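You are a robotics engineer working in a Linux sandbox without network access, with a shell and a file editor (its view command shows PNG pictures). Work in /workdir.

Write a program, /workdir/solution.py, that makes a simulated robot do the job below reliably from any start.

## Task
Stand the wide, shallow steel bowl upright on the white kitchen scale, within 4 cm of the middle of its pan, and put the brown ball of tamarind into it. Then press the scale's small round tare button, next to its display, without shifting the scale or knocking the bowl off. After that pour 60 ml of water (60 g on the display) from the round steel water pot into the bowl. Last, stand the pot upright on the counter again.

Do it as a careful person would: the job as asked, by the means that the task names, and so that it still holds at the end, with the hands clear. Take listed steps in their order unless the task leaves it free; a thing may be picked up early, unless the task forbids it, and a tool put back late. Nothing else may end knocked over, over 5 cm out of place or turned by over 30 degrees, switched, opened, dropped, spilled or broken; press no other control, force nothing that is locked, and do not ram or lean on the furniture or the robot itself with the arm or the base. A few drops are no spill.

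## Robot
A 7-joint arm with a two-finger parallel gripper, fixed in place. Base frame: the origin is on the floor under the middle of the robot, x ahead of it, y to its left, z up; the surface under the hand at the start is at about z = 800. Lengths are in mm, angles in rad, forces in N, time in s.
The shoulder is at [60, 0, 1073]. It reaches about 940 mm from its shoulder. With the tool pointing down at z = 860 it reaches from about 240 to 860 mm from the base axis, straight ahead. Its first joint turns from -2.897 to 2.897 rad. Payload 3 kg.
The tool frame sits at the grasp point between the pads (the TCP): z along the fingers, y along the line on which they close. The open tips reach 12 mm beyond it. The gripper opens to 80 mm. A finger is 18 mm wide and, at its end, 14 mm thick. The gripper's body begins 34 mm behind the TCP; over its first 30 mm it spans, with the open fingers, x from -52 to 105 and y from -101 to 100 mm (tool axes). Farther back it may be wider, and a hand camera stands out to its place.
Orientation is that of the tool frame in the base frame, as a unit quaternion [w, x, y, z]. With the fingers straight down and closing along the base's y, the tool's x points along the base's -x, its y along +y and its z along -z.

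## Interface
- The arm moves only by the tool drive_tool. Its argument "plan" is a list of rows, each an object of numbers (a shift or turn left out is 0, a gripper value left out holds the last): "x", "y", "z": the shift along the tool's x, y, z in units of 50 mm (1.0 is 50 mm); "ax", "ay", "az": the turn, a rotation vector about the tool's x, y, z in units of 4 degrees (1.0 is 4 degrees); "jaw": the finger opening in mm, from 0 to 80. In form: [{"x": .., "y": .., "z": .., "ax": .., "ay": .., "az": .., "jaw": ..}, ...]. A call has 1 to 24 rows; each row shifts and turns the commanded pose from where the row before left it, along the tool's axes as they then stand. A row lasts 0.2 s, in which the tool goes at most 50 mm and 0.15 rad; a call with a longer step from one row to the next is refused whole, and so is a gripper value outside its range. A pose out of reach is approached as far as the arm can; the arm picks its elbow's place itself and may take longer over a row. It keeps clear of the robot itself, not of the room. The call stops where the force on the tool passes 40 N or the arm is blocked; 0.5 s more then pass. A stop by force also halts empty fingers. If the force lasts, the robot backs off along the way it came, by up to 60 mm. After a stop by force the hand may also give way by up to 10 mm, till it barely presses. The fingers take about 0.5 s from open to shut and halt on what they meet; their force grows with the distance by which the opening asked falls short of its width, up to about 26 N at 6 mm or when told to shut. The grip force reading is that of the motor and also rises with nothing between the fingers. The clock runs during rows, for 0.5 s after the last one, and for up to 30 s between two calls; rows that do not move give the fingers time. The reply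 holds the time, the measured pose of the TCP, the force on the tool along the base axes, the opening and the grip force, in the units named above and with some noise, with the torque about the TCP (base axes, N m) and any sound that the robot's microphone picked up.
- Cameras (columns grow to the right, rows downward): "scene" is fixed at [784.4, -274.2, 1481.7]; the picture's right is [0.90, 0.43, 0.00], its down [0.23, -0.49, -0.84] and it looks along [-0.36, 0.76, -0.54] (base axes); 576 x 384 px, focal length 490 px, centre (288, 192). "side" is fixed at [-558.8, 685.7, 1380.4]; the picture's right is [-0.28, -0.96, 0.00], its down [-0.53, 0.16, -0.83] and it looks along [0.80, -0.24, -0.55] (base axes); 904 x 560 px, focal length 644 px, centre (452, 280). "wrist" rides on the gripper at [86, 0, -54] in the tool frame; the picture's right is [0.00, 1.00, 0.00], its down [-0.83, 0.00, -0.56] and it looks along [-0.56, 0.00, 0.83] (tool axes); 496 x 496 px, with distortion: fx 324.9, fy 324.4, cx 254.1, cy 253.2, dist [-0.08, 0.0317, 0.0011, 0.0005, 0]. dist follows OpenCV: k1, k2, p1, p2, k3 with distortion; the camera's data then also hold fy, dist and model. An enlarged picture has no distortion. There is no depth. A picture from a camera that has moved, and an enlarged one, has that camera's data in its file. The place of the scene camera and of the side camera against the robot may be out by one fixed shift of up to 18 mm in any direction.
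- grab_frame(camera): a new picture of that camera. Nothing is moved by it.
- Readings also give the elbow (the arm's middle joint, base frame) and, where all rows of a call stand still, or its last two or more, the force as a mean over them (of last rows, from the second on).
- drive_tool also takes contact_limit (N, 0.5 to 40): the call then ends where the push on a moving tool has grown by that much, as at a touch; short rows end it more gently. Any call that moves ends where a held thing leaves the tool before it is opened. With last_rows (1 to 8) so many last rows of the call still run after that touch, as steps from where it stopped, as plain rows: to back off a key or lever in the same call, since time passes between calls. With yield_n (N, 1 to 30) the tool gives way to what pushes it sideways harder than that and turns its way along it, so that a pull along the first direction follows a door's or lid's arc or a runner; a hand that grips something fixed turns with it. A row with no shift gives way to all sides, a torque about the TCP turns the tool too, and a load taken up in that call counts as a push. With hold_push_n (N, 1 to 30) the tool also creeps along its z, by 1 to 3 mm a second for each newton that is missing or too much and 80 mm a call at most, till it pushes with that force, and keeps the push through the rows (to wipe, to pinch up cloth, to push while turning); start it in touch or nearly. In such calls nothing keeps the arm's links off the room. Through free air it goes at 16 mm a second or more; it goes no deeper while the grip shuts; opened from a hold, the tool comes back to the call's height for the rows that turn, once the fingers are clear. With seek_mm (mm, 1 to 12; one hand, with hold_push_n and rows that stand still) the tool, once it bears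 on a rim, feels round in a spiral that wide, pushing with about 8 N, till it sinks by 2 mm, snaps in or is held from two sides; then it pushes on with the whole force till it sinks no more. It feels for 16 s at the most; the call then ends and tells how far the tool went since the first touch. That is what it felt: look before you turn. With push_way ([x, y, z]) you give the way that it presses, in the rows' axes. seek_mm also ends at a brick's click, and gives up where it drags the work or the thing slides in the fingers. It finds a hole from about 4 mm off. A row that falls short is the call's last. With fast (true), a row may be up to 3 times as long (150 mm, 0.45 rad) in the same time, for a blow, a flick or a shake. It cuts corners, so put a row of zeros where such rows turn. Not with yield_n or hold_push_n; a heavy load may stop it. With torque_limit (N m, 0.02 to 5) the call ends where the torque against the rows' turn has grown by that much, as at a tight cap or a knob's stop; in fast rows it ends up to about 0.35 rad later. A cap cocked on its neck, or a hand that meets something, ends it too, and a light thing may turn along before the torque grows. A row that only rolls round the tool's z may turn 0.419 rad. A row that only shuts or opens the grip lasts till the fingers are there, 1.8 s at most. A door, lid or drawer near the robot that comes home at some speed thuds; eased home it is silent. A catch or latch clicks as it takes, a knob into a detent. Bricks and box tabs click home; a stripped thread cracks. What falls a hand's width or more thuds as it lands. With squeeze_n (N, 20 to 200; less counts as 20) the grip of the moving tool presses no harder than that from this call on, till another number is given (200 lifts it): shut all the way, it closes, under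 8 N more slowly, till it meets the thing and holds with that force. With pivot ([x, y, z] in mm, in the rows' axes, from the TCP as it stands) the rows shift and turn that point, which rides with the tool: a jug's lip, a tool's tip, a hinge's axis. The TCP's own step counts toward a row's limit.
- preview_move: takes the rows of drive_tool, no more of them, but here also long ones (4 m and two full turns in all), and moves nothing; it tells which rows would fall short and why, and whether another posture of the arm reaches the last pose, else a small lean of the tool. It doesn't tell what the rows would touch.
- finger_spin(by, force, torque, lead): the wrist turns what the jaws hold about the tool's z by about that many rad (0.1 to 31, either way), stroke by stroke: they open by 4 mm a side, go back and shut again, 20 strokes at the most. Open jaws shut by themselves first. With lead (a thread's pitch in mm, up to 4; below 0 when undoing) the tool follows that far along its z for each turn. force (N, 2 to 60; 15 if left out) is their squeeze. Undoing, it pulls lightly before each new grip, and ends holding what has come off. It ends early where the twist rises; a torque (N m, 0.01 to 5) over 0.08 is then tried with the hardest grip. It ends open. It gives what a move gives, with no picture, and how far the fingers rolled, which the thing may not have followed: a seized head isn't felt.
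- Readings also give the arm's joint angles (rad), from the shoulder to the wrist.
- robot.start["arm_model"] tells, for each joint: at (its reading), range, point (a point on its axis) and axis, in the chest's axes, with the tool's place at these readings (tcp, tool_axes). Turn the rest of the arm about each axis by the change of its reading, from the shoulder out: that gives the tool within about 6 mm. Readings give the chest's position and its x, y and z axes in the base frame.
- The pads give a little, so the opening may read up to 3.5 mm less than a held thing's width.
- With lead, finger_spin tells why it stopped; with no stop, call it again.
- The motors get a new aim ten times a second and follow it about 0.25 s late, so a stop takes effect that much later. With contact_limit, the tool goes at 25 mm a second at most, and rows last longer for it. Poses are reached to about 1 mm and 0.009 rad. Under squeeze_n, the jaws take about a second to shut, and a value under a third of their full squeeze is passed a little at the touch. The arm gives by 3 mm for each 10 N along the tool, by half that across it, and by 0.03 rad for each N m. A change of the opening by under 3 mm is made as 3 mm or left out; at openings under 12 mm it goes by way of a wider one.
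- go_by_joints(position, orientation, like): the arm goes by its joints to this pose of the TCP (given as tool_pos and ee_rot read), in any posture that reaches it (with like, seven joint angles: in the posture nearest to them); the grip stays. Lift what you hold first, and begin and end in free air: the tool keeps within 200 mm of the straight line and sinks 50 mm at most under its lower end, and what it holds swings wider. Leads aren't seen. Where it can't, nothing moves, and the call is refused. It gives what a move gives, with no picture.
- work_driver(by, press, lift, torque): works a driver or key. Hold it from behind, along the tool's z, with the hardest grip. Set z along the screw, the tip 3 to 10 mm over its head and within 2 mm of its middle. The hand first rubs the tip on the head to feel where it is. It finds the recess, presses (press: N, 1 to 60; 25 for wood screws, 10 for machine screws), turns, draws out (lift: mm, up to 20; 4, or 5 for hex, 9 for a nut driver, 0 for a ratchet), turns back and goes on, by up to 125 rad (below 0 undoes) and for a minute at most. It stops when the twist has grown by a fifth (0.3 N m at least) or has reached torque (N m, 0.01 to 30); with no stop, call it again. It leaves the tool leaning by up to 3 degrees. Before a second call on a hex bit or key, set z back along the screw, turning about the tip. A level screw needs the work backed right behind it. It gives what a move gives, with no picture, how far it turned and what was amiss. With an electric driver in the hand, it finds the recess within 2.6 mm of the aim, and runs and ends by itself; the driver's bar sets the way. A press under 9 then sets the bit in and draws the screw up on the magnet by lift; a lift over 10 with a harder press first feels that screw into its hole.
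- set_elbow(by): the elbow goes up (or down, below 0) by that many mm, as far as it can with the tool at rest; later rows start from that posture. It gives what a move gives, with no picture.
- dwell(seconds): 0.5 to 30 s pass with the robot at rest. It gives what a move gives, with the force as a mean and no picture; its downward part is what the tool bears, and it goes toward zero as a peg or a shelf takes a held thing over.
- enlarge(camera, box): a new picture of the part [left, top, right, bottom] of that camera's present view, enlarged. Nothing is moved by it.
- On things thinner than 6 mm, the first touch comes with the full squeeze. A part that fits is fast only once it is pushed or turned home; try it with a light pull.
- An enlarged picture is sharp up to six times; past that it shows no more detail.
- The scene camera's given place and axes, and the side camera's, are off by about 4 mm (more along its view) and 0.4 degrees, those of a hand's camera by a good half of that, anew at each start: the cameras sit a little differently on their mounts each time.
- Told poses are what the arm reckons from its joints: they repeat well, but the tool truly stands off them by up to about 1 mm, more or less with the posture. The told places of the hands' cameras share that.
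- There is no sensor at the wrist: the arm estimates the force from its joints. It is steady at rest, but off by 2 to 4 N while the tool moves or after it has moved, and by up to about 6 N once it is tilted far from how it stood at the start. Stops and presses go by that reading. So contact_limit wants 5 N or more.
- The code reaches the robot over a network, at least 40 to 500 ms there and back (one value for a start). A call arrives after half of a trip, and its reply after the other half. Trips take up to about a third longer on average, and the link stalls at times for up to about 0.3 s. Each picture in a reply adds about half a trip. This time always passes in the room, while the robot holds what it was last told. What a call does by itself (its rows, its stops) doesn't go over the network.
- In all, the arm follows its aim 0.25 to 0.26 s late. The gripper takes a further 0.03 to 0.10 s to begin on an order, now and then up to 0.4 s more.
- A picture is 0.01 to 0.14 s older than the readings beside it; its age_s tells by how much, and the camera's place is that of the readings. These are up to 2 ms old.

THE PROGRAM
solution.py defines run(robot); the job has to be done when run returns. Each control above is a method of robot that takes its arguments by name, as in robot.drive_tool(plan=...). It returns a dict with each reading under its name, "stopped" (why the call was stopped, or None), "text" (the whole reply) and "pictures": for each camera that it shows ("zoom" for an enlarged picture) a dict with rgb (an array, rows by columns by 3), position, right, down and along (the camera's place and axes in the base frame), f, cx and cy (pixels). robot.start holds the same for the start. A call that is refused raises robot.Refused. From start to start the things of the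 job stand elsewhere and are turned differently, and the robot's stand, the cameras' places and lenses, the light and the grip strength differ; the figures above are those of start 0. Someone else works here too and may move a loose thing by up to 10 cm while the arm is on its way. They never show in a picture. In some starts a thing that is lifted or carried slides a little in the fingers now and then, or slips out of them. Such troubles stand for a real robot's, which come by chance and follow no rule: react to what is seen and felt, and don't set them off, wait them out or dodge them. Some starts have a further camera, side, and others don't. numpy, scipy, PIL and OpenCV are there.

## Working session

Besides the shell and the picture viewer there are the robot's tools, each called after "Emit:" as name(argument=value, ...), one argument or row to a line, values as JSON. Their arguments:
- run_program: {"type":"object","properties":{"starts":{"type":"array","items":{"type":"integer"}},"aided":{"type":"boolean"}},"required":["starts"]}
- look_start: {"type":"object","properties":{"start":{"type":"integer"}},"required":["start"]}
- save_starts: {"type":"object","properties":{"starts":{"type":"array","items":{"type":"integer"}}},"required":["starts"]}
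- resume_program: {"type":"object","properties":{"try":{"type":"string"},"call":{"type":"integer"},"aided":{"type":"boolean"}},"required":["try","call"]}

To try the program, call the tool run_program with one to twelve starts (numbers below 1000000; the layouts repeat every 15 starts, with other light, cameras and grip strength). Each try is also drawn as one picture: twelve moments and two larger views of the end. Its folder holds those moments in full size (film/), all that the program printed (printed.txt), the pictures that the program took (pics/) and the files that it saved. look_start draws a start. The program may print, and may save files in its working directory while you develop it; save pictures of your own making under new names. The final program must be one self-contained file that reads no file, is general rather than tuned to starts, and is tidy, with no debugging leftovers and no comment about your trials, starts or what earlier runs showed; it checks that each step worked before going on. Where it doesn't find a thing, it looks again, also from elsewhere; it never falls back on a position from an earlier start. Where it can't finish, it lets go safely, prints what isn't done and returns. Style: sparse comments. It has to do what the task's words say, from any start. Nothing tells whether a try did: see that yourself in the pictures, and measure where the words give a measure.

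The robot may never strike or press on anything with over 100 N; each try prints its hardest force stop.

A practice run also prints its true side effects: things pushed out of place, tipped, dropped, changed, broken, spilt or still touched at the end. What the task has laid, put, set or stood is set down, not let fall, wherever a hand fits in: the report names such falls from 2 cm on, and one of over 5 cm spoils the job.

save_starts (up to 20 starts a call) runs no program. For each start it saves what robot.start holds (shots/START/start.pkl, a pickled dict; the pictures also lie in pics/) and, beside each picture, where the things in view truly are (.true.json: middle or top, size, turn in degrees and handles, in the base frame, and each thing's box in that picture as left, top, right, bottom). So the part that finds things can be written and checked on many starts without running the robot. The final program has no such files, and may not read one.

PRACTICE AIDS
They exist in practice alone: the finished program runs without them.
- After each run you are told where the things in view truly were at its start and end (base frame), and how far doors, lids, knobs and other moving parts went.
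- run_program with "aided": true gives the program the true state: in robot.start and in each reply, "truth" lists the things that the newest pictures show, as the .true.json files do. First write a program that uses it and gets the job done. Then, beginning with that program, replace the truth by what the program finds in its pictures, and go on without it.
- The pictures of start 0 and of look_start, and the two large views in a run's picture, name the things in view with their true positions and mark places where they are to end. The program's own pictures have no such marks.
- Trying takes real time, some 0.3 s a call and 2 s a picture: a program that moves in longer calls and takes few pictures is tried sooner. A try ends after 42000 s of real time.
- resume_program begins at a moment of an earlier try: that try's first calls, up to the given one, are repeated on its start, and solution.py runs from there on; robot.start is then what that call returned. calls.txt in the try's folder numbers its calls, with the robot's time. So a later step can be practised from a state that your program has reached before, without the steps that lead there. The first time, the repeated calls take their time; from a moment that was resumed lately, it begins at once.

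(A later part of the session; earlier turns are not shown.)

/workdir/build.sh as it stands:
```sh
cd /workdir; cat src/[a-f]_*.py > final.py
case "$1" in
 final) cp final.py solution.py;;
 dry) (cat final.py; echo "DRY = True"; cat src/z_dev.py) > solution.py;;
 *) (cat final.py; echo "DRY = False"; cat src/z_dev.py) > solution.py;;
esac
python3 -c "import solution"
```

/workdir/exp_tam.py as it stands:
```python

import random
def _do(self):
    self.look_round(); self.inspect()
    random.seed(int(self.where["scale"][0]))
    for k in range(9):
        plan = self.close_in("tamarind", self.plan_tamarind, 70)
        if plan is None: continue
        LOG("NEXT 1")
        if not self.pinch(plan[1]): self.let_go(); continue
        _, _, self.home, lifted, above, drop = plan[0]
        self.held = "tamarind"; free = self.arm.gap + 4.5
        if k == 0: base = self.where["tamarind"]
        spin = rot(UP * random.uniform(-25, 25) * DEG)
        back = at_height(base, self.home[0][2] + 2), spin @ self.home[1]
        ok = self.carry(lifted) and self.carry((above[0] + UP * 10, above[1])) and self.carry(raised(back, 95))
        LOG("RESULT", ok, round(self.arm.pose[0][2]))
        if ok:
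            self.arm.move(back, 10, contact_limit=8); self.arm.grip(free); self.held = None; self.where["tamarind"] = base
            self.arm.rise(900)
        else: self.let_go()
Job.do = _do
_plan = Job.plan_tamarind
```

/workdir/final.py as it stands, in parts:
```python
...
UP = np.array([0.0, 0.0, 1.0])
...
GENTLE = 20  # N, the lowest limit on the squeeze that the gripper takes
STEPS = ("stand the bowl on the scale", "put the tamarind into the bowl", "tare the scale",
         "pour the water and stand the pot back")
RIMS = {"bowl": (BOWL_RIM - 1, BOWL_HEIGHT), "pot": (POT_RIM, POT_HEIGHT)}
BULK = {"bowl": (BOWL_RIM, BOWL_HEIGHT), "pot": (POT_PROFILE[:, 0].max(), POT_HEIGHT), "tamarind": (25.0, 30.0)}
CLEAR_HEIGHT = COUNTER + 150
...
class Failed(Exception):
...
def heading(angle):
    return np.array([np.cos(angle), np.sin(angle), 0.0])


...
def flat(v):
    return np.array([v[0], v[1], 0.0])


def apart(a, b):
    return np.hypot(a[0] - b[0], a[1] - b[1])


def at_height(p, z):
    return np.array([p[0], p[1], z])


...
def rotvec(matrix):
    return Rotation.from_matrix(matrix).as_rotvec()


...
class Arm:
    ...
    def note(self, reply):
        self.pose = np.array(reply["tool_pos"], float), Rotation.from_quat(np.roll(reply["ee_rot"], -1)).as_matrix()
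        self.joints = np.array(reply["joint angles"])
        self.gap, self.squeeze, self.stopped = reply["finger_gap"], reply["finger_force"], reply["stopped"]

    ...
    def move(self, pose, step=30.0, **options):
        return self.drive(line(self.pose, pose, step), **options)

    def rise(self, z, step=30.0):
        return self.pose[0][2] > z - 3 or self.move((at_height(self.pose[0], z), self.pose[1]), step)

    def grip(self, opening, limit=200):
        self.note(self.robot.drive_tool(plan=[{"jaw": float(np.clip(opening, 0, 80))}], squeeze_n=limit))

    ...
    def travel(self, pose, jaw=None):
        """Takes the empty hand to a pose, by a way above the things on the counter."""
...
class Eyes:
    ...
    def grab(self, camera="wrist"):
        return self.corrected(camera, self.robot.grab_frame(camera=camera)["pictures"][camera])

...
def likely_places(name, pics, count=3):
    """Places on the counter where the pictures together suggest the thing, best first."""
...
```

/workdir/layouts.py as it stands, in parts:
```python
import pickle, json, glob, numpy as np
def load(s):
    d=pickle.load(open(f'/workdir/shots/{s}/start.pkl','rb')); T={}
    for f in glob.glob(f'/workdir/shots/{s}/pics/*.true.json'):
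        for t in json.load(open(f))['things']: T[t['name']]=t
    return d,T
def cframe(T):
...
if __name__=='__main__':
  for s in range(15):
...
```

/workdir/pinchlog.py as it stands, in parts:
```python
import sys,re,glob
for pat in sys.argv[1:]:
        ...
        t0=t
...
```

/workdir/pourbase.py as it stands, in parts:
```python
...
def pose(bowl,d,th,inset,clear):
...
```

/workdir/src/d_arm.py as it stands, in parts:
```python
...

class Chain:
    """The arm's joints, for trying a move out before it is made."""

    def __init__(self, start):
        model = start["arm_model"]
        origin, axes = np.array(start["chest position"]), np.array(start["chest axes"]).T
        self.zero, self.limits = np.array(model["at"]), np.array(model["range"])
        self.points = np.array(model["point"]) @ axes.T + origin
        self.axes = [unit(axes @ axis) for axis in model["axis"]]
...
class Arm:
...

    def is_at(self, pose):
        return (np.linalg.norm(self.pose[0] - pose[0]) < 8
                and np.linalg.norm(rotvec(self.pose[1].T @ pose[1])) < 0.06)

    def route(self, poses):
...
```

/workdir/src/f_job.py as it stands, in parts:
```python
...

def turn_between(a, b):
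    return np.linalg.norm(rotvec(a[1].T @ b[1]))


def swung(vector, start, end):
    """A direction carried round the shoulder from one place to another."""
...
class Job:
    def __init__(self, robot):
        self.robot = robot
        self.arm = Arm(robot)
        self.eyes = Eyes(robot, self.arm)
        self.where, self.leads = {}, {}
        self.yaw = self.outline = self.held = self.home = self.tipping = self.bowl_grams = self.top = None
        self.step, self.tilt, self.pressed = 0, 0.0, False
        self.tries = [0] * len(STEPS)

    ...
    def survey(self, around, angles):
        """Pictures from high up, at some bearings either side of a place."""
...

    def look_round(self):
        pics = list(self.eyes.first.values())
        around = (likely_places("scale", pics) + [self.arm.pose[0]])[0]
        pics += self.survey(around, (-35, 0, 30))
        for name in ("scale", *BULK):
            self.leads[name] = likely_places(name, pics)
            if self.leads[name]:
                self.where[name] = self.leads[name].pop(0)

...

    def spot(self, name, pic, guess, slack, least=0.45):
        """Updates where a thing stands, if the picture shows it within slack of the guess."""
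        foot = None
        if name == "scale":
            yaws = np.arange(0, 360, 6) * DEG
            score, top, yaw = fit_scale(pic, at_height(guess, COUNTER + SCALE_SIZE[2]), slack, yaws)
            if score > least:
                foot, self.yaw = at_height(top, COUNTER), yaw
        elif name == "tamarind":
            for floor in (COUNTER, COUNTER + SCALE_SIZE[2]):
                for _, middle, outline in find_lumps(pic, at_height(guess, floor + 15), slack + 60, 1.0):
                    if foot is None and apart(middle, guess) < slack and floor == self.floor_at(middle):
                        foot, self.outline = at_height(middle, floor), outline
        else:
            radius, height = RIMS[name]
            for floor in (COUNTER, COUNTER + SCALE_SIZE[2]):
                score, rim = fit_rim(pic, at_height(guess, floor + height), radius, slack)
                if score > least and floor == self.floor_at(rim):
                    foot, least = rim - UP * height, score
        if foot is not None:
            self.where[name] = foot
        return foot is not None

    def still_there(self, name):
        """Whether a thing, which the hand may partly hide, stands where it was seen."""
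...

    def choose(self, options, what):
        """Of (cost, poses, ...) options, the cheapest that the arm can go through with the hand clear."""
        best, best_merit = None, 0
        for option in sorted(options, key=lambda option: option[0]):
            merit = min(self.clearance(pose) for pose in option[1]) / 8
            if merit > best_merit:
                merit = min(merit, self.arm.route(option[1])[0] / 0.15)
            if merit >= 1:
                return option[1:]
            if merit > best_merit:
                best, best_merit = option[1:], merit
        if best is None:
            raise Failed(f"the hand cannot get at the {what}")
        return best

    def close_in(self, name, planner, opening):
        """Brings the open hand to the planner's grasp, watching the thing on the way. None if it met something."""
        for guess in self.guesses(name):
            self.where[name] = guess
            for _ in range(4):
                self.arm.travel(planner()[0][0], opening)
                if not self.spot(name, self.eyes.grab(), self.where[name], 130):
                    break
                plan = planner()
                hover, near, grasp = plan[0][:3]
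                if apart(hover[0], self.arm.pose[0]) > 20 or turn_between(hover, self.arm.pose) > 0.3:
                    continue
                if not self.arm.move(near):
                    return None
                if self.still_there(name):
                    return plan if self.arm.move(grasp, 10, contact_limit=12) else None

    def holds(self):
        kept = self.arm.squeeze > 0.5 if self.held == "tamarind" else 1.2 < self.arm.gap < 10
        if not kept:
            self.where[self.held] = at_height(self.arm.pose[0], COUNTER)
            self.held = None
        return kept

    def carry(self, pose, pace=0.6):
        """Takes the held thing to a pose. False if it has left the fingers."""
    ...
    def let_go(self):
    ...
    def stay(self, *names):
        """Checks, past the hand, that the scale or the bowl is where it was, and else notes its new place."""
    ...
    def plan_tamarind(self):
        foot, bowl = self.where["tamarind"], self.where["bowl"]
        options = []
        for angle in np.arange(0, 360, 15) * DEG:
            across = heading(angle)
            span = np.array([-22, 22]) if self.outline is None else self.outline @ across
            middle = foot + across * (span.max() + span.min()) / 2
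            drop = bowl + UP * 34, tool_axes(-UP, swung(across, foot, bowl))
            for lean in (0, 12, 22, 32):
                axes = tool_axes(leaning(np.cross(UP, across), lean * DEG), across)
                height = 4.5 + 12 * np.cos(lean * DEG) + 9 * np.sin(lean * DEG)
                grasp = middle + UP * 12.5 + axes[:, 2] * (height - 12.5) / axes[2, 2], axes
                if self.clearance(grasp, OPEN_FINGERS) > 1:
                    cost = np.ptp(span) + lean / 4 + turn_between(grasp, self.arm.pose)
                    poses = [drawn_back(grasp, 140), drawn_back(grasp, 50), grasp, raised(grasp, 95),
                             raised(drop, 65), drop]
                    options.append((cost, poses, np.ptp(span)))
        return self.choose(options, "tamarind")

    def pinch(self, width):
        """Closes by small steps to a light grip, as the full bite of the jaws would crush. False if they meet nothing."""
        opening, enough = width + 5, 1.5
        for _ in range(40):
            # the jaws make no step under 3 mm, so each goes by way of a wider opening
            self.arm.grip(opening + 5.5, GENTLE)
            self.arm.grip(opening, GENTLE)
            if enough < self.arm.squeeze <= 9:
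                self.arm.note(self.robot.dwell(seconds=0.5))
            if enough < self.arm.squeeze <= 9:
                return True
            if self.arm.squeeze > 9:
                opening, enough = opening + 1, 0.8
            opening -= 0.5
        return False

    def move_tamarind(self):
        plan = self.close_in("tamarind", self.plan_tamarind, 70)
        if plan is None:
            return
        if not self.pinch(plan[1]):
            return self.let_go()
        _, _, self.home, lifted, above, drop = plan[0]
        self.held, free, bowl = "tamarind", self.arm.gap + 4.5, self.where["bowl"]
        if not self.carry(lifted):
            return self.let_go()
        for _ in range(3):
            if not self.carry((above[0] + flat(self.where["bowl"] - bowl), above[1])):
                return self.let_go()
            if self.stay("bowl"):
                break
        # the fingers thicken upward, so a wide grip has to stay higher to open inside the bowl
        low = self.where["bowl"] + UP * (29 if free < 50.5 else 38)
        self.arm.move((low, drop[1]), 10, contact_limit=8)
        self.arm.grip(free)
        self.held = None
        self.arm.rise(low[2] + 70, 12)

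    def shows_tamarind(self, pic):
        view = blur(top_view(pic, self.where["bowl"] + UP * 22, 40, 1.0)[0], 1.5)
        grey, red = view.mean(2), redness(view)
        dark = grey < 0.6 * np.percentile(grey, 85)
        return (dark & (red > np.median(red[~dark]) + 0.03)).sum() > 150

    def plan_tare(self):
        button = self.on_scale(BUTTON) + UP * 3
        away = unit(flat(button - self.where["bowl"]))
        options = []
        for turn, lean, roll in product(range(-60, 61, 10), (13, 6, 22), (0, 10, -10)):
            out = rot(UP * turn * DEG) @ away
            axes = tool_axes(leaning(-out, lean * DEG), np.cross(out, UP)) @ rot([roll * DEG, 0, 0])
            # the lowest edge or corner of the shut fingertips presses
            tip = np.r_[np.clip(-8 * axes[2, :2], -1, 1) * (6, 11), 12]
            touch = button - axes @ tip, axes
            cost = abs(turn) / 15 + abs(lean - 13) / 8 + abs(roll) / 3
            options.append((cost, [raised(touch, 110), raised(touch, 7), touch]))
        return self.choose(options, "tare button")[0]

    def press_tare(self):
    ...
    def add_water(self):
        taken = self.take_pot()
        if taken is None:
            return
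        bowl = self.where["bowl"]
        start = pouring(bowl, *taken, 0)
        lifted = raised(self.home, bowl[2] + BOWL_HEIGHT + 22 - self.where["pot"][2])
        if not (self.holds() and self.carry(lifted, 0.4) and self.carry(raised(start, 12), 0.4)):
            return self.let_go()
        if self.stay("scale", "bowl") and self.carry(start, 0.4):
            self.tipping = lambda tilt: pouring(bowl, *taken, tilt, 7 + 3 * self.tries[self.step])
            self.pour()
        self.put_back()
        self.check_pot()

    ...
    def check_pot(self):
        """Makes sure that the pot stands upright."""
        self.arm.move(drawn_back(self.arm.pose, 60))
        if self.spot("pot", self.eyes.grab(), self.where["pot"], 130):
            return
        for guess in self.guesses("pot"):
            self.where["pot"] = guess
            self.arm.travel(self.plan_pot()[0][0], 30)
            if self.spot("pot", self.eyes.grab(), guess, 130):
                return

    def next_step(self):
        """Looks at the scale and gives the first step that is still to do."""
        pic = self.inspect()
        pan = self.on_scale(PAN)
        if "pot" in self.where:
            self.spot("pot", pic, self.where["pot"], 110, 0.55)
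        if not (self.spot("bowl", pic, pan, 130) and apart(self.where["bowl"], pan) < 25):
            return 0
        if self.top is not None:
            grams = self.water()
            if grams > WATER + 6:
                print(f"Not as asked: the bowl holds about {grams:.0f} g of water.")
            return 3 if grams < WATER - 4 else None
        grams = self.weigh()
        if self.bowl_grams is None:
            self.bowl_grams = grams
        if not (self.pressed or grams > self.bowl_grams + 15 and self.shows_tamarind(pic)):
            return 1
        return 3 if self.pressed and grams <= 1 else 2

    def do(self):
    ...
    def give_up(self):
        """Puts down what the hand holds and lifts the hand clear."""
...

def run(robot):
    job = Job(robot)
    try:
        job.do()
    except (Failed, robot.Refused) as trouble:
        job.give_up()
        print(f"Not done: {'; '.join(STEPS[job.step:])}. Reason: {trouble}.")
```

```bash
cd /workdir; cp -r src src_old2; python3 - <<'E'
s=open('src/f_job.py').read()
def rep(a,b,n=1):
    global s
    assert s.count(a)>=1,a
    s=s.replace(a,b)
# finding
a=s.index("    def look_round(self):"); b=s.index("    def spot(")
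s=s[:a]+'''    def leads(self, name, pics):
        """Likely places of a thing, but for those that the bowl or the pot takes up."""
        taken = [self.where[other] for other in RIMS if name not in ("scale", other) and other in self.where]
        return [place for place in likely_places(name, pics) if all(apart(place, foot) > 70 for foot in taken)]

    def look_round(self):
        self.where = {}
        pics = [self.eyes.grab(camera) for camera in ("wrist", *self.eyes.fixed)]
        pics += self.survey((self.leads("scale", pics) + [self.arm.pose[0]])[0], (-35, 0, 30))
        for name in ("scale", *BULK):
            for place in self.leads(name, pics)[:1]:
                self.where[name] = place

    def guesses(self, name):
        """Places to look for a thing: where it was, then what new views suggest."""
        around = self.where.get(name, self.where.get("scale", self.arm.pose[0]))
        if name in self.where:
            yield around
        for angles in ((0,), (-20, 20), (-70, -35, 0, 35, 70)):
            yield from self.leads(name, self.survey(around, angles))[:len(angles) + 1]
        raise Failed(f"the {name} was not found where the hand can get at it")

'''+s[b:]
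rep("self.where, self.leads = {}, {}","self.where = {}")
rep("""                        foot, self.outline = at_height(middle, floor), outline
""","""                        foot = at_height(middle, floor)
                        # its outline differs from view to view, so the first one is kept while it lies still
                        if self.outline is None or apart(middle, guess) > 20:
                            self.outline = outline
""")
rep('''        """Of (cost, poses, ...) options, the cheapest that the arm can go through with the hand clear."""''',
    '''        """Of (cost, poses, ...) options, the cheapest that the arm can go through with the hand clear, if any."""''')
rep("def choose(self, options, what):","def choose(self, options):")
rep('''        if best is None:
            raise Failed(f"the hand cannot get at the {what}")
''','')
for w in ("bowl","tamarind","pot"): rep(f'self.choose(options, "{w}")','self.choose(options)')
rep('''        return self.choose(options, "tare button")[0]
''','''        plan = self.choose(options)
        if plan is None:
            raise Failed("the hand cannot get at the tare button")
        return plan[0]
''')
a=s.index("    def close_in("); b=s.index("    def holds(")
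s=s[:a]+'''    def hover(self, name, planner, opening):
        """Takes the open hand above the thing till it is seen to lie below, and gives the planner's plan."""
        for guess in self.guesses(name):
            self.where[name] = guess
            plan = planner()
            for _ in range(5):
                if plan is None:
                    break
                self.arm.travel(plan[0][0], opening)
                plan = planner() if self.spot(name, self.eyes.grab(), self.where[name], 130) else None
                if plan and apart(plan[0][0][0], self.arm.pose[0]) < 20 and turn_between(plan[0][0], self.arm.pose) < 0.3:
                    return plan

    def close_in(self, name, planner, opening):
        """Brings the open hand to the planner's grasp, watching the thing on the way. None if it met something."""
        for _ in range(3):
            plan = self.hover(name, planner, opening)
            _, near, grasp = plan[0][:3]
            if not self.arm.move(near):
                break
            if self.still_there(name):
                return plan if self.arm.move(grasp, 10, contact_limit=12) else None
        return None

'''+s[b:]
rep('''            span = np.array([-22, 22]) if self.outline is None else self.outline @ across
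''','''            span, depth = (np.zeros(2) if self.outline is None else self.outline @ heading(angle + turn)
                           for turn in (0, np.pi / 2))
''')
rep('''                    cost = np.ptp(span) + lean / 4 + turn_between(grasp, self.arm.pose)
''','''                    # it is held by its ends, since its flanks taper and slip out of a light grip
                    cost = np.ptp(depth) - np.ptp(span) + lean / 4 + turn_between(grasp, self.arm.pose)
''')
a=s.index("    def pinch(self, width):"); b=s.index("    def shows_tamarind")
s=s[:a]+'''    def pinch(self, width):
        """Closes by small steps to a light grip, and gives its opening. None if the fingers meet nothing."""
        opening = width + 4
        for _ in range(45):
            # the jaws make no step under 3 mm, so each goes by way of a wider opening
            self.arm.grip(opening + 5.5, GENTLE)
            self.arm.grip(opening, GENTLE)
            if 1 < self.arm.squeeze < 9:
                self.arm.note(self.robot.dwell(seconds=0.5))
            if 1 < self.arm.squeeze < 9:
                return max(opening, self.arm.gap)
            opening += 0.6 if self.arm.squeeze >= 9 else -0.4
        return None

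    def move_tamarind(self):
        self.outline = None
        plan = self.close_in("tamarind", self.plan_tamarind, 70)
        if plan is None:
            return
        width = self.pinch(plan[1])
        if width is None:
            return self.let_go()
        _, _, self.home, lifted, above, drop = plan[0]
        self.held, bowl = "tamarind", self.where["bowl"]
        if not self.carry(lifted, 0.4):
            return self.let_go()
        for _ in range(3):
            if not self.carry((above[0] + flat(self.where["bowl"] - bowl), above[1])):
                return self.let_go()
            if self.stay("bowl"):
                break
        # the fingers thicken upward, so a wide grip has to stay higher to open inside the bowl
        low = self.where["bowl"] + UP * np.interp(width, (46, 50), (29, 38))
        self.arm.move((low, drop[1]), 10, contact_limit=8)
        self.arm.grip(width + 3.5)
        self.held = None
        self.arm.rise(low[2] + 70, 12)

'''+s[b:]
rep('self.arm.squeeze > 0.5 if','self.arm.squeeze > 0.4 if')
a=s.index("        if self.spot(\"pot\", self.eyes.grab(), self.where[\"pot\"], 130):"); b=s.index("    def next_step")
s=s[:a]+'''        if not self.spot("pot", self.eyes.grab(), self.where["pot"], 130):
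            self.hover("pot", self.plan_pot, 30)

'''+s[b:]
a=s.index("def run(robot):")
s=s[:a]+'''def run(robot):
    job = Job(robot)
    for last in (False, True):
        try:
            return job.do()
        except (Failed, robot.Refused) as trouble:
            job.give_up()
            if last:
                print(f"Not done: {'; '.join(STEPS[job.step:])}. Reason: {trouble}.")
'''
open('src/f_job.py','w').write(s)
E
sh build.sh dry; awk 'length>120{print FILENAME": "FNR}' src/[a-f]*.py; cat plans.py | head -40
```

```text
src/f_job.py: 198
from final import *
from layouts import load
import time
np.set_printoptions(precision=2,suppress=True,linewidth=200)
class R: pass
def ang(a): return round(np.degrees(np.arccos(-a[2,2])))
for s in range(15):
    d,T=load(s); r=R(); r.start=d; j=Job(r)
    P=lambda n: at_height(T[n]['centre'],800)
    j.where={'scale':P('kitchen scale'),'bowl':P('steel small bowl'),'pot':P('steel water pot'),'tamarind':P('tamarind pulp')}; j.yaw=T['kitchen scale']['yaw']*DEG
    ahead=heading(j.yaw+np.pi/2); pose=at_height(j.where['scale']-ahead*60,1030),tool_axes(-UP,np.cross(UP,ahead))
    sl,q=j.arm.chain.follow(j.arm.joints,arc(j.arm.pose,pose,j.arm.route([pose])[1])); j.arm.joints,j.arm.pose=q,pose
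    out=[s]
    for name,f in (('bowl',lambda: j.plan_bowl()[0]),('tam',lambda: j.plan_tamarind()[0]),('tare',j.plan_tare),('pot',lambda: j.plan_pot()[0])):
        t=time.process_time()
        try:
            p=f(); out.append(f"{name} c{min(j.clearance(x) for x in p):.0f} s{j.arm.route(p)[0]:.2f} lean{ang(p[2][1])} {time.process_time()-t:.1f}s |")
        except Failed as e: out.append(name+' FAIL |')
        j.where['bowl']=j.on_scale(PAN)
    print(*out)
```

```bash
cd /workdir; python3 - <<'E'
s=open('src/f_job.py').read()
def rep(a,b,n=1):
    global s
    assert s.count(a)>=1,a
    s=s.replace(a,b)
rep('''        """Likely places of a thing, but for those that the bowl or the pot takes up."""
        taken = [self.where[other] for other in RIMS if name not in ("scale", other) and other in self.where]
        return [place for place in likely_places(name, pics) if all(apart(place, foot) > 70 for foot in taken)]
''','''        """Likely places of a thing. The bowl's floor can pass for the pot's rim, so it is left out."""
        places = likely_places(name, pics)
        if name == "pot" and "bowl" in self.where:
            places = [place for place in places if apart(place, self.where["bowl"]) > 70]
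        return places
''')
rep('''                if plan and apart(plan[0][0][0], self.arm.pose[0]) < 20 and turn_between(plan[0][0], self.arm.pose) < 0.3:
''','''                if plan and self.arm.is_at(plan[0][0], 20, 0.3):
''')
rep('''                self.let_go()
        self.arm.rise(CLEAR_HEIGHT + 50)''','''                self.let_go()
            self.tipping, self.tilt = None, 0.0
        self.arm.rise(CLEAR_HEIGHT + 50)''')
rep('''def turn_between(a, b):
    return np.linalg.norm(rotvec(a[1].T @ b[1]))


''','')
open('src/f_job.py','w').write(s)
s=open('src/d_arm.py').read()
rep('''    def is_at(self, pose):
        return (np.linalg.norm(self.pose[0] - pose[0]) < 8
                and np.linalg.norm(rotvec(self.pose[1].T @ pose[1])) < 0.06)
''','''    def is_at(self, pose, shift=8, turn=0.06):
        return np.linalg.norm(self.pose[0] - pose[0]) < shift and turn_between(self.pose, pose) < turn
''')
rep('''class Chain:''','''def turn_between(a, b):
    return np.linalg.norm(rotvec(a[1].T @ b[1]))


class Chain:''')
open('src/d_arm.py','w').write(s)
s=open('exp_tam.py').read()
rep('''        plan = self.close_in(''','''        self.outline = None
        plan = self.close_in(''')
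rep("random.uniform(-25, 25)","random.uniform(-50, 50)")
rep("self.carry(lifted) and","self.carry(lifted, 0.4) and")
rep("above[0] + UP * 10","above[0] + UP * 20")
rep("range(9)","range(7)")
open('exp_tam.py','w').write(s)
E
sh build.sh dry
```

```text
(no output)
```

Emit:
run_program(
  starts=[113,120,111,110,121,122,123,127,129,130],
  aided=true,
)

```text
start 113: the program ran to its end; ended at 246 s after 166 calls; force stops 0; side effects: none; picture: runs/033_start113/film.png
truly, at the start (base frame, mm): steel small bowl middle [491.0, -161.0, 829.0], turned 38.0 degrees; kitchen scale pan top [401.0, -358.0, 818.0], turned -118.0 degrees; tamarind pulp middle [681.0, -176.0, 812.0], turned -168.0 degrees; kitchen scale tare button middle [283.0, -357.0, 819.0], slid to -0.0 (shut 0.0, open 2.0); steel water pot middle [158.0, -260.0, 854.0], turned 137.0 degrees; granite counter top [453.0, -382.0, 800.0], turned -135.0 degrees; kitchen scale middle [385.0, -349.0, 809.0], turned -118.0 degrees
truly, at the end (base frame, mm): steel small bowl middle [403.0, -366.0, 847.0], turned -6.0 degrees; kitchen scale pan top [401.0, -358.0, 818.0], turned -118.0 degrees; tamarind pulp middle [399.0, -363.0, 834.0], turned 160.0 degrees; kitchen scale tare button middle [283.0, -357.0, 819.0], slid to -0.0 (shut 0.0, open 2.0); steel water pot middle [155.0, -263.0, 854.0], turned 126.0 degrees; granite counter top [453.0, -382.0, 800.0], turned -135.0 degrees; kitchen scale middle [385.0, -349.0, 809.0], turned -118.0 degrees; garlic middle [384.0, -596.0, 816.0], turned -135.0 degrees
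truly, parts that move: kitchen scale tare button slides from 0 (shut) to 2 (open) mm: -0 at the start, -0 to 1.5 on the way, -0 at the end

start 120: the program ran to its end; ended at 202 s after 152 calls; force stops 0; side effects: none; picture: runs/033_start120/film.png
truly, at the start (base frame, mm): steel small bowl middle [104.0, 604.0, 829.0], turned -64.0 degrees; kitchen scale pan top [359.0, 526.0, 818.0], turned 0.0 degrees; tamarind pulp middle [175.0, 711.0, 812.0], turned 143.0 degrees; kitchen scale tare button middle [414.0, 422.0, 819.0], slid to -0.0 (shut 0.0, open 2.0); steel water pot middle [628.0, 278.0, 854.0], turned 161.0 degrees; granite counter top [382.0, 523.0, 800.0], turned -45.0 degrees; kitchen scale middle [359.0, 508.0, 809.0], turned 0.0 degrees
truly, at the end (base frame, mm): steel small bowl middle [356.0, 522.0, 847.0], turned -94.0 degrees; kitchen scale pan top [359.0, 526.0, 818.0], turned 0.0 degrees; tamarind pulp middle [356.0, 526.0, 834.0], turned 122.0 degrees; kitchen scale tare button middle [414.0, 422.0, 819.0], slid to -0.0 (shut 0.0, open 2.0); steel water pot middle [625.0, 279.0, 854.0], turned 163.0 degrees; granite counter top [382.0, 523.0, 800.0], turned -45.0 degrees; kitchen scale middle [359.0, 508.0, 809.0], turned 0.0 degrees; garlic middle [556.0, 462.0, 816.0], turned -45.0 degrees
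truly, parts that move: kitchen scale tare button slides from 0 (shut) to 2 (open) mm: -0 at the start, -0 to 1.4 on the way, -0 at the end; big burner knob turns from 0 (shut) to 180 (open) degrees: 0 at the start, 0 to 0 on the way, 0 at the end

start 111: the program ran to its end; ended at 188 s after 125 calls; force stops 0; side effects: none; picture: runs/033_start111/film.png
truly, at the start (base frame, mm): steel small bowl middle [497.0, 411.0, 829.0], turned -153.0 degrees; kitchen scale pan top [585.0, 174.0, 818.0], turned -74.0 degrees; tamarind pulp middle [495.0, 557.0, 812.0], turned 165.0 degrees; kitchen scale tare button middle [501.0, 92.0, 819.0], slid to -0.0 (shut 0.0, open 2.0); steel water pot middle [504.0, -194.0, 854.0], turned -51.0 degrees; granite counter top [640.0, 150.0, 800.0], turned -90.0 degrees; kitchen scale middle [568.0, 169.0, 809.0], turned -74.0 degrees
truly, at the end (base frame, mm): steel small bowl middle [587.0, 174.0, 847.0], turned 175.0 degrees; kitchen scale pan top [585.0, 174.0, 818.0], turned -73.0 degrees; tamarind pulp middle [592.0, 175.0, 834.0], turned 132.0 degrees; kitchen scale tare button middle [501.0, 92.0, 819.0], slid to -0.0 (shut 0.0, open 2.0); steel water pot middle [504.0, -194.0, 854.0], turned -46.0 degrees; kitchen scale middle [568.0, 169.0, 809.0], turned -73.0 degrees; garlic middle [720.0, -17.0, 816.0], turned -90.0 degrees
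truly, parts that move: kitchen scale tare button slides from 0 (shut) to 2 (open) mm: -0 at the start, -0 to 1.3 on the way, -0 at the end; sink side top drawer slides from 0 (shut) to 368 (open) mm: 0 at the start, 0 to 0 on the way, 0 at the end; sink side middle drawer slides from 0 (shut) to 368 (open) mm: 0 at the start, 0 to 0 on the way, 0 at the end; stove side top drawer slides from 0 (shut) to 368 (open) mm: 0 at the start, 0 to 0 on the way, 0 at the end; big burner knob turns from 0 (shut) to 180 (open) degrees: 0 at the start, 0 to 0 on the way, 0 at the end

start 110: the program ran to its end; ended at 250 s after 142 calls; force stops 0; side effects: none; picture: runs/033_start110/film.png
truly, at the start (base frame, mm): steel small bowl middle [192.0, 607.0, 829.0], turned -154.0 degrees; kitchen scale pan top [388.0, 486.0, 818.0], turned -45.0 degrees; tamarind pulp middle [138.0, 850.0, 812.0], turned -162.0 degrees; kitchen scale tare button middle [353.0, 373.0, 819.0], slid to -0.0 (shut 0.0, open 2.0); steel water pot middle [643.0, 187.0, 854.0], turned 91.0 degrees; granite counter top [417.0, 559.0, 800.0], turned -45.0 degrees; kitchen scale middle [375.0, 473.0, 809.0], turned -45.0 degrees
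truly, at the end (base frame, mm): steel small bowl middle [384.0, 484.0, 847.0], turned 179.0 degrees; tamarind pulp middle [383.0, 485.0, 834.0], turned 173.0 degrees; kitchen scale tare button middle [353.0, 373.0, 819.0], slid to -0.0 (shut 0.0, open 2.0); steel water pot middle [641.0, 183.0, 854.0], turned 93.0 degrees; granite counter top [417.0, 559.0, 800.0], turned -45.0 degrees; kitchen scale middle [375.0, 473.0, 809.0], turned -45.0 degrees; garlic middle [637.0, 452.0, 816.0], turned -45.0 degrees
truly, parts that move: kitchen scale tare button slides from 0 (shut) to 2 (open) mm: -0 at the start, -0 to 1.6 on the way, -0 at the end

start 121: the program ran to its end; ended at 169 s after 117 calls; force stops 0; side effects: none; picture: runs/033_start121/film.png
truly, at the start (base frame, mm): steel small bowl middle [120.0, 522.0, 829.0], turned -107.0 degrees; kitchen scale pan top [354.0, 448.0, 818.0], turned -68.0 degrees; tamarind pulp middle [295.0, 806.0, 812.0], turned -11.0 degrees; kitchen scale tare button middle [279.0, 358.0, 819.0], slid to -0.0 (shut 0.0, open 2.0); steel water pot middle [538.0, 96.0, 854.0], turned -56.0 degrees; granite counter top [382.0, 523.0, 800.0], turned -45.0 degrees; kitchen scale middle [338.0, 441.0, 809.0], turned -68.0 degrees
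truly, at the end (base frame, mm): steel small bowl middle [363.0, 448.0, 847.0], turned -143.0 degrees; kitchen scale pan top [354.0, 448.0, 818.0], turned -68.0 degrees; tamarind pulp middle [367.0, 442.0, 834.0], turned -26.0 degrees; kitchen scale tare button middle [279.0, 358.0, 819.0], slid to -0.0 (shut 0.0, open 2.0); steel water pot middle [537.0, 96.0, 854.0], turned -55.0 degrees; granite counter top [382.0, 523.0, 800.0], turned -45.0 degrees; kitchen scale middle [338.0, 441.0, 809.0], turned -68.0 degrees; garlic middle [607.0, 412.0, 816.0], turned -45.0 degrees; big burner knob middle [845.0, -74.0, 862.0], turned to 0.0 degrees (shut 0.0, open 180.0)
truly, parts that move: kitchen scale tare button slides from 0 (shut) to 2 (open) mm: -0 at the start, -0 to 1.5 on the way, -0 at the end; purifier switch turns from 0 (shut) to 30 (open) degrees: 0 at the start, 0 to 0 on the way, 0 at the end; big burner knob turns from 0 (shut) to 180 (open) degrees: 0 at the start, 0 to 0 on the way, 0 at the end

start 122: the program ran to its end; ended at 164 s after 121 calls; force stops 0; side effects: none; picture: runs/033_start122/film.png
truly, at the start (base frame, mm): steel small bowl middle [140.0, 637.0, 829.0], turned 25.0 degrees; kitchen scale pan top [314.0, 526.0, 818.0], turned -45.0 degrees; tamarind pulp middle [302.0, 718.0, 812.0], turned 140.0 degrees; kitchen scale tare button middle [279.0, 414.0, 819.0], slid to -0.0 (shut 0.0, open 2.0); steel water pot middle [487.0, 390.0, 854.0], turned -9.0 degrees; granite counter top [382.0, 594.0, 800.0], turned -45.0 degrees; kitchen scale middle [301.0, 513.0, 809.0], turned -45.0 degrees; garlic middle [563.0, 492.0, 816.0], turned -45.0 degrees
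truly, at the end (base frame, mm): steel small bowl middle [311.0, 526.0, 847.0], turned 1.0 degrees; kitchen scale pan top [314.0, 526.0, 818.0], turned -45.0 degrees; tamarind pulp middle [312.0, 526.0, 834.0], turned 134.0 degrees; kitchen scale tare button middle [279.0, 414.0, 819.0], slid to -0.0 (shut 0.0, open 2.0); steel water pot middle [485.0, 389.0, 854.0], turned -9.0 degrees; granite counter top [382.0, 594.0, 800.0], turned -45.0 degrees; kitchen scale middle [301.0, 513.0, 809.0], turned -45.0 degrees; garlic middle [563.0, 492.0, 816.0], turned -45.0 degrees
truly, parts that move: kitchen scale tare button slides from 0 (shut) to 2 (open) mm: -0 at the start, -0 to 1.5 on the way, -0 at the end; sink side top drawer slides from 0 (shut) to 368 (open) mm: 0 at the start, 0 to 0 on the way, 0 at the end

start 123: the program ran to its end; ended at 191 s after 142 calls; force stops 0; side effects: none; picture: runs/033_start123/film.png
truly, at the start (base frame, mm): steel small bowl middle [261.0, 334.0, 829.0], turned -52.0 degrees; kitchen scale pan top [422.0, 230.0, 818.0], turned -46.0 degrees; tamarind pulp middle [429.0, 693.0, 812.0], turned 114.0 degrees; kitchen scale tare button middle [386.0, 118.0, 819.0], slid to -0.0 (shut 0.0, open 2.0); steel water pot middle [714.0, 121.0, 854.0], turned -37.0 degrees; granite counter top [523.0, 311.0, 800.0], turned -45.0 degrees; kitchen scale middle [409.0, 217.0, 809.0], turned -46.0 degrees; garlic middle [699.0, 249.0, 816.0], turned -45.0 degrees
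truly, at the end (base frame, mm): steel small bowl middle [420.0, 229.0, 847.0], turned -87.0 degrees; kitchen scale pan top [422.0, 230.0, 818.0], turned -46.0 degrees; tamarind pulp middle [425.0, 227.0, 834.0], turned 83.0 degrees; kitchen scale tare button middle [386.0, 118.0, 819.0], slid to -0.0 (shut 0.0, open 2.0); steel water pot middle [712.0, 120.0, 854.0], turned -31.0 degrees; granite counter top [523.0, 311.0, 800.0], turned -45.0 degrees; kitchen scale middle [409.0, 217.0, 809.0], turned -46.0 degrees; garlic middle [699.0, 249.0, 816.0], turned -45.0 degrees
truly, parts that move: kitchen scale tare button slides from 0 (shut) to 2 (open) mm: -0 at the start, -0 to 1.5 on the way, -0 at the end; sink side top drawer slides from 0 (shut) to 368 (open) mm: 0 at the start, 0 to 0 on the way, 0 at the end; sink side middle drawer slides from 0 (shut) to 368 (open) mm: 0 at the start, 0 to 0 on the way, 0 at the end; purifier switch turns from 0 (shut) to 30 (open) degrees: 0 at the start, 0 to 0 on the way, 0 at the end; stove side top drawer slides from 0 (shut) to 368 (open) mm: 0 at the start, 0 to 0 on the way, 0 at the end

start 127: the program ran to its end; ended at 201 s after 131 calls; force stops 0; side effects: none; picture: runs/033_start127/film.png
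truly, at the start (base frame, mm): steel small bowl middle [114.0, 443.0, 829.0], turned -127.0 degrees; kitchen scale pan top [333.0, 518.0, 818.0], turned 0.0 degrees; tamarind pulp middle [-4.0, 840.0, 812.0], turned 170.0 degrees; kitchen scale tare button middle [388.0, 414.0, 819.0], slid to -0.0 (shut 0.0, open 2.0); steel water pot middle [701.0, 322.0, 854.0], turned 17.0 degrees; granite counter top [350.0, 590.0, 800.0], turned 0.0 degrees; kitchen scale middle [333.0, 500.0, 809.0], turned 0.0 degrees
truly, at the end (base frame, mm): steel small bowl middle [333.0, 530.0, 847.0], turned -161.0 degrees; kitchen scale pan top [333.0, 518.0, 818.0], turned 0.0 degrees; tamarind pulp middle [323.0, 542.0, 834.0], turned 131.0 degrees; kitchen scale tare button middle [388.0, 414.0, 819.0], slid to -0.0 (shut 0.0, open 2.0); steel water pot middle [698.0, 317.0, 854.0], turned 28.0 degrees; granite counter top [350.0, 590.0, 800.0], turned 0.0 degrees; kitchen scale middle [333.0, 500.0, 809.0], turned 0.0 degrees; garlic middle [533.0, 670.0, 816.0], turned 0.0 degrees
truly, parts that move: kitchen scale tare button slides from 0 (shut) to 2 (open) mm: -0 at the start, -0 to 1.2 on the way, -0 at the end; sink side top drawer slides from 0 (shut) to 368 (open) mm: 0 at the start, 0 to 0 on the way, 0 at the end; sink side middle drawer slides from 0 (shut) to 368 (open) mm: 0 at the start, 0 to 0 on the way, 0 at the end; purifier switch turns from 0 (shut) to 30 (open) degrees: 0 at the start, 0 to 0 on the way, 0 at the end; stove side top drawer slides from 0 (shut) to 368 (open) mm: 0 at the start, 0 to 0 on the way, 0 at the end

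start 129: the program ran to its end; ended at 202 s after 153 calls; force stops 0; side effects: none; picture: runs/033_start129/film.png
truly, at the start (base frame, mm): steel small bowl middle [134.0, 637.0, 829.0], turned 146.0 degrees; kitchen scale pan top [364.0, 545.0, 818.0], turned -64.0 degrees; tamarind pulp middle [91.0, 760.0, 812.0], turned 84.0 degrees; kitchen scale tare button middle [295.0, 450.0, 819.0], slid to -0.0 (shut 0.0, open 2.0); steel water pot middle [525.0, 291.0, 854.0], turned -42.0 degrees; granite counter top [417.0, 559.0, 800.0], turned -45.0 degrees; kitchen scale middle [348.0, 537.0, 809.0], turned -64.0 degrees; garlic middle [593.0, 496.0, 816.0], turned -45.0 degrees
truly, at the end (base frame, mm): steel small bowl middle [357.0, 546.0, 847.0], turned 137.0 degrees; tamarind pulp middle [365.0, 543.0, 834.0], turned 57.0 degrees; kitchen scale tare button middle [295.0, 450.0, 819.0], slid to -0.0 (shut 0.0, open 2.0); steel water pot middle [524.0, 293.0, 854.0], turned -40.0 degrees; granite counter top [417.0, 559.0, 800.0], turned -45.0 degrees; kitchen scale middle [348.0, 537.0, 809.0], turned -64.0 degrees; garlic middle [593.0, 496.0, 816.0], turned -45.0 degrees
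truly, parts that move: kitchen scale tare button slides from 0 (shut) to 2 (open) mm: -0 at the start, -0 to 1.1 on the way, -0 at the end

start 130: the program ran to its end; ended at 160 s after 112 calls; force stops 0; side effects: none; picture: runs/033_start130/film.png
truly, at the start (base frame, mm): steel small bowl middle [173.0, 463.0, 829.0], turned 38.0 degrees; kitchen scale pan top [403.0, 586.0, 818.0], turned 7.0 degrees; tamarind pulp middle [-17.0, 833.0, 812.0], turned -34.0 degrees; kitchen scale tare button middle [470.0, 490.0, 819.0], slid to -0.0 (shut 0.0, open 2.0); steel water pot middle [709.0, 509.0, 854.0], turned 56.0 degrees; granite counter top [400.0, 640.0, 800.0], turned 0.0 degrees; kitchen scale middle [405.0, 568.0, 809.0], turned 7.0 degrees
truly, at the end (base frame, mm): steel small bowl middle [403.0, 581.0, 847.0], turned 30.0 degrees; tamarind pulp middle [390.0, 575.0, 834.0], turned -71.0 degrees; kitchen scale tare button middle [470.0, 490.0, 819.0], slid to -0.0 (shut 0.0, open 2.0); steel water pot middle [710.0, 509.0, 854.0], turned 64.0 degrees; kitchen scale middle [405.0, 568.0, 809.0], turned 7.0 degrees; garlic middle [568.0, 720.0, 816.0], turned 0.0 degrees
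truly, parts that move: kitchen scale tare button slides from 0 (shut) to 2 (open) mm: -0 at the start, -0 to 1.6 on the way, -0 at the end; sink side top drawer slides from 0 (shut) to 368 (open) mm: 0 at the start, 0 to 0 on the way, 0 at the end; sink side middle drawer slides from 0 (shut) to 368 (open) mm: 0 at the start, 0 to 0 on the way, 0 at the end; purifier switch turns from 0 (shut) to 30 (open) degrees: 0 at the start, 0 to 0 on the way, 0 at the end; sink tap turns from 0 (shut) to 90 (open) degrees: 0 at the start, 0 to 0 on the way, 0 at the end
```

```bash
cd /workdir; python3 pinchlog.py '033_*' | sed -E 's/ [45][0-9]\.[0-9]>[0-9.]+:0\.[0-6]//g' | cut -c1-400; for d in runs/033_*; do echo $d $(grep NEXT $d/log.txt | awk '{print $3}') $(grep -c "spot tamarind" $d/log.txt); done
```

```text
033_start110 full 30.9 
    51.7>51.6:0.9 51.3>50.3:3.9 [50.9 51.3] m50.3:4.6 m50.3:4.0 m50.3:4.0 m50.3:4.1 m50.3:4.3 m55.3:0.1 55.3:0.1
033_start111 full 36.8 
    52.0>52.0:0.7 51.6>50.6:5.2 [52.8 51.6] m50.6:5.1 m50.6:4.5 m50.6:4.7 m50.6:4.4 m55.5:0.1 55.5:0.1
033_start113 full 32.7 
    60.2>59.6:0.1 51.1>51.2:0.8 50.7>49.6:3.6 [55.9 50.6] m49.6:4.0 m49.6:4.5 m49.6:3.9 m49.6:4.2 m53.6:0.0 53.6:0.1
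033_start120 full 41.2 
    47.9>46.8:5.5 [52.7 47.9] m46.8:5.5 m46.8:5.7 m46.8:5.5 m51.8:0.1 51.8:0.2
033_start121 full 35.9 
    51.4>51.2:1.4(2.1s) 51.0>49.9:3.8 [49.4 50.9] m49.9:4.3 m49.9:4.3 m49.9:4.9 m49.9:4.3 m54.9:0.2 54.9:0.0
033_start122 full 42.7 
    51.6>51.5:0.9 50.4>49.5:4.1! [50.0 50.4] m49.5:5.0 m49.5:4.8 m49.5:4.9 m53.5:0.0 53.5:0.1
033_start123 full 24.2 
   (5.5s) 51.5>51.7:1.2(2.1s) 51.1>51.3:1.5 [54.3 51.3] m51.3:2.0 m51.3:1.6 m51.3:1.2 m51.3:1.9 m54.3:0.0 54.3:0.0
033_start127 full 35.3 
    49.3>48.0:3.7 [50.9 49.3] m48.0:3.7 m48.0:3.8 m48.0:3.4 m48.0:3.0 m53.0:0.1 53.0:0.0
033_start129 full 26.2 
    60.2>59.7:0.0 49.1>48.9:0.7 48.3>48.3:0.7 47.9>47.0:3.6 [53.9 47.9] m47.0:3.9 m47.0:3.7 47.0:3.4 m47.0:3.5 m51.0:0.0 51.0:0.0
033_start130 full 37.0 
    45.7>47.5:5.5 [41.7 47.5] m47.5:6.3 m47.5:5.8 m47.5:5.7 m47.5:5.9 m50.4:0.0 m50.4:0.0
runs/033_start110 0 1 0 2 3 3
runs/033_start111 0 1 2 3 2
runs/033_start113 0 0 1 2 3 3
runs/033_start120 0 1 2 3 3
runs/033_start121 0 1 2 3 3
runs/033_start122 0 1 2 3 3
runs/033_start123 0 1 2 3 3
runs/033_start127 0 1 2 3 3
runs/033_start129 0 1 2 3 3
runs/033_start130 0 1 2 3 3
```

```bash
cd /workdir; awk '/pinch/{p=1} p{print} /NEXT 2/{exit}' runs/033_start110/log.txt | sed 's/q \[[^]]*\]//' | cut -c1-170 | grep -v "  rim\|  fit_scale" | head -40; echo; awk '/NEXT 0/{p=1} p{print} /NEXT 1/{exit}' runs/033_start113/log.txt | sed 's/q \[[^]]*\]//' | cut -c1-170| grep -v "  rim\|  fit_scale" | head -24; grep "spot tamarind" runs/033_start130/log.txt
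```

```text
 100.7 pinch 50.9 51.311688245431434
 103.7   #64 drive 10 [139.1 847.5 913.8] gap 50.3 4.6 F [-1.7, -2.9, -3.6]  
 109.5   #65 drive 24 [363.1 550.9 915.2] gap 50.3 4.0 F [-1.2, -1.3, 0.3]  
 112.3   #66 drive 9 [382.  484.  917.8] gap 50.3 4.0 F [-1.4, -0.7, -2.6]  
 112.3 stay ('bowl',) False
 112.3 inhand tamarind [-0.7 -1.3  6.8] {'centre': [381.0, 485.0, 911.0], 'yaw': 166.0, 'tilt': 42, 'foot_top_z': [877.0, 946.0]}
 115.6   #70 drive 2 [366.4 457.4 916.5] gap 50.3 4.1 F [-0.2, -1.1, -1.4]  
 115.6 stay ('bowl',) True
 115.6 inhand tamarind [ 0.1 -1.6  6.5] {'centre': [366.0, 459.0, 910.0], 'yaw': 166.0, 'tilt': 42, 'foot_top_z': [876.0, 945.0]}
 120.9   #74 drive 7 [366.2 458.2 856.3] gap 50.3 4.3 F [-0.8, -2.0, 1.2]  
 122.1   #75 drive 1 [366.2 458.1 856.4] gap 55.3 0.1 ask 54.8 F [-0.7, -2.4, 1.2]  
 124.2   #76 drive 6 [366.5 458.5 926. ] gap 55.3 0.1 F [-0.2, -0.4, -2.3]  
 125.4   #77 drive 1 [366.1 458.2 950.5] gap 55.3 0.1 F [-0.6, -0.8, -2.2]  
 130.5   #78 drive 21 [ 331.6  429.9 1030.5] gap 80.0 0.1 F [-1.0, -1.0, -2.5]  
 130.5 spot scale p031_wrist True [373.6 473.  800. ] err [-1.4 -0. ]
 130.5 spot pot p031_wrist False [637.5 192.5 800. ] err [-5.5  5.5]
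 130.5 spot bowl p031_wrist True [363.8 458.7 818. ] err [-0.2 -0.3]
 130.5 NEXT 0
 133.2   #80 drive 3 [405.2 424.3 994.1] gap 40.0 0.1 F [-1.7, -1.8, -0.2]  
 133.2 spot bowl p032_wrist True [363.8 460.2 818. ] err [-0.2  1.2]
 135.6   #82 drive 4 [404.8 425.1 904. ] gap 40.0 0.1 F [0.7, -1.8, -0.8]  
 135.6 spot bowl p033_wrist True [365.3 458.7 818. ] err [ 1.3 -0.3]
 138.8   #84 drive 5 [404.8 425.4 863.6] gap 40.0 0.1 F [0.1, -2.5, -0.9]  
 140.1   #85 drive 1 [404.9 425.4 863.9] gap 2.8 30.2 ask 0.0 F [-0.1, -3.5, -1.3]  
 141.6   #86 drive 2 [405.2 425.6 894.5] gap 2.8 31.2 F [0.3, -2.6, -3.3]  
 143.1   #87 drive 3 [427.4 451.4 893.1] gap 2.8 30.6 F [-1.0, -4.0, -3.4]  
 143.1 stay ('scale',) True
 143.1 inhand bowl [ 3.1 51.2 24.7] {'centre': [384.0, 484.0, 876.0], 'yaw': 180.0, 'tilt': 0, 'foot_top_z': [847.0, 905.0]}
 146.8   #91 drive 2 [427.1 450.7 878.1] gap 2.8 30.4 F [-0.7, 0.5, -0.8]  
 149.9   #92 drive 21 [427.9 451.1 863.9] gap 2.8 31.2 F [-2.1, -0.5, 0.3]  STOP stopped in row 10: the force on the tool changed by as much as was asked; the commanded p
 151.4   #93 drive 1 [426.7 450.8 864.1] gap 27.8 0.0 ask 28.0 F [-1.5, -0.1, -0.5]  
 153.4   #94 drive 5 [433.3 445.7 913.3] gap 27.8 0.1 F [-2.0, -1.6, -2.3]  
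 154.7   #95 drive 2 [432.9 445.7 950.1] gap 27.8 0.0 F [0.4, -1.2, -2.5]  
 156.5   #96 drive 4 [ 331.5  429.3 1030.7] gap 80.0 0.0 F [-1.2, -2.1, -2.4]  
 156.5 spot scale p037_wrist True [373.5 473.2 800. ] err [-1.5  0.2]
 156.5 spot pot p037_wrist False [637.5 192.5 800. ] err [-5.5  5.5]
 156.5 spot bowl p037_wrist True [384.7 484.3 818. ] err [0.7 0.3]
 156.5     read p038_zoom [180.0, 0.92, 0.19]
 156.5 shows_tamarind True
 156.5 NEXT 2

  16.5 NEXT 0
  20.9   #16 drive 7 [ 526.1 -131.1  976.5] gap 40.0 0.0 F [-0.9, 0.3, 1.1]  
  20.9 spot bowl p015_wrist True [ 485.3 -160.4  800. ] err [-5.7  0.6]
  22.8   #18 drive 4 [ 526.4 -125.4  886.1] gap 40.0 0.0 F [-0.8, 0.7, 1.4]  
  22.8 spot bowl p016_wrist True [ 485.4 -157.6  800. ] err [-5.6  3.4]
  26.3   #20 drive 5 [ 527.3 -124.5  846.5] gap 40.0 0.0 F [-1.2, 0.5, 1.1]  
  27.4   #21 drive 1 [ 527.2 -124.5  846.8] gap 4.6 32.7 ask 0.0 F [0.2, 1.3, 2.4]  
  28.9   #22 drive 4 [ 526.8 -126.8  893.7] gap 0.0 26.2 F [0.1, 0.4, 0.8]  STOP stopped in row 4: the held thing left the tool; the commanded pose is now the measured on
  30.1   #23 drive 1 [ 526.7 -126.9  893.5] gap 28.0 0.1 ask 28.0 F [-0.1, 0.4, 0.9]  
  31.8   #24 drive 5 [ 531.3 -122.5  943.5] gap 28.0 0.0 F [-0.7, 0.4, 0.6]  
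  32.7   #25 drive 1 [ 531.5 -122.4  949.2] gap 28.0 0.1 F [-1.2, -0.1, 1.8]  
  35.1   #26 drive 8 [ 328.7 -320.6 1029.7] gap 80.0 0.1 F [0.6, 1.3, 1.3]  
  35.1 spot scale p017_wrist True [ 381.7 -349.5  800. ] err [-3.3 -0.5]
  35.1 spot pot p017_wrist False [ 167.5 -255.   800. ] err [9.5 5. ]
  35.1 spot bowl p017_wrist False [ 526.8 -126.8  800. ] err [44.8 33.2]
  35.1 NEXT 0
  38.1   #28 drive 7 [ 501.  -174.1  975.2] gap 40.0 0.1 F [-1.1, 0.4, 0.0]  
  38.1 spot bowl p018_wrist True [ 477.1 -161.1  800. ] err [-4.9 -1.1]
  39.7   #30 drive 2 [ 449.3 -209.1  976.6] gap 40.0 0.1 F [-0.2, 0.1, 0.9]  
  39.7 spot bowl p019_wrist True [ 475.4 -161.3  800. ] err [-6.6 -1.3]
  41.6   #32 drive 4 [ 448.8 -207.5  885. ] gap 40.0 0.0 F [-0.3, -1.1, 1.4]  
  41.6 spot bowl p020_wrist True [ 472.7 -161.2  800. ] err [-9.3 -1.2]
  44.2   #34 drive 4 [ 448.9 -208.5  846.9] gap 40.0 0.0 F [-0.9, 0.2, 1.0]  
  45.4   #35 drive 1 [ 448.8 -208.4  847.1] gap 2.8 32.8 ask 0.0 F [-0.9, 0.2, 0.7]  
  51.6 spot tamarind p026_wrist True [-15.9 836.5 800. ] err [1.1 3.5]
  54.2 spot tamarind p027_wrist True [-14.5 834.8 800. ] err [2.5 1.8]
  56.8 spot tamarind p028_wrist True [-12.5 836.1 800. ] err [4.5 3.1]
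```

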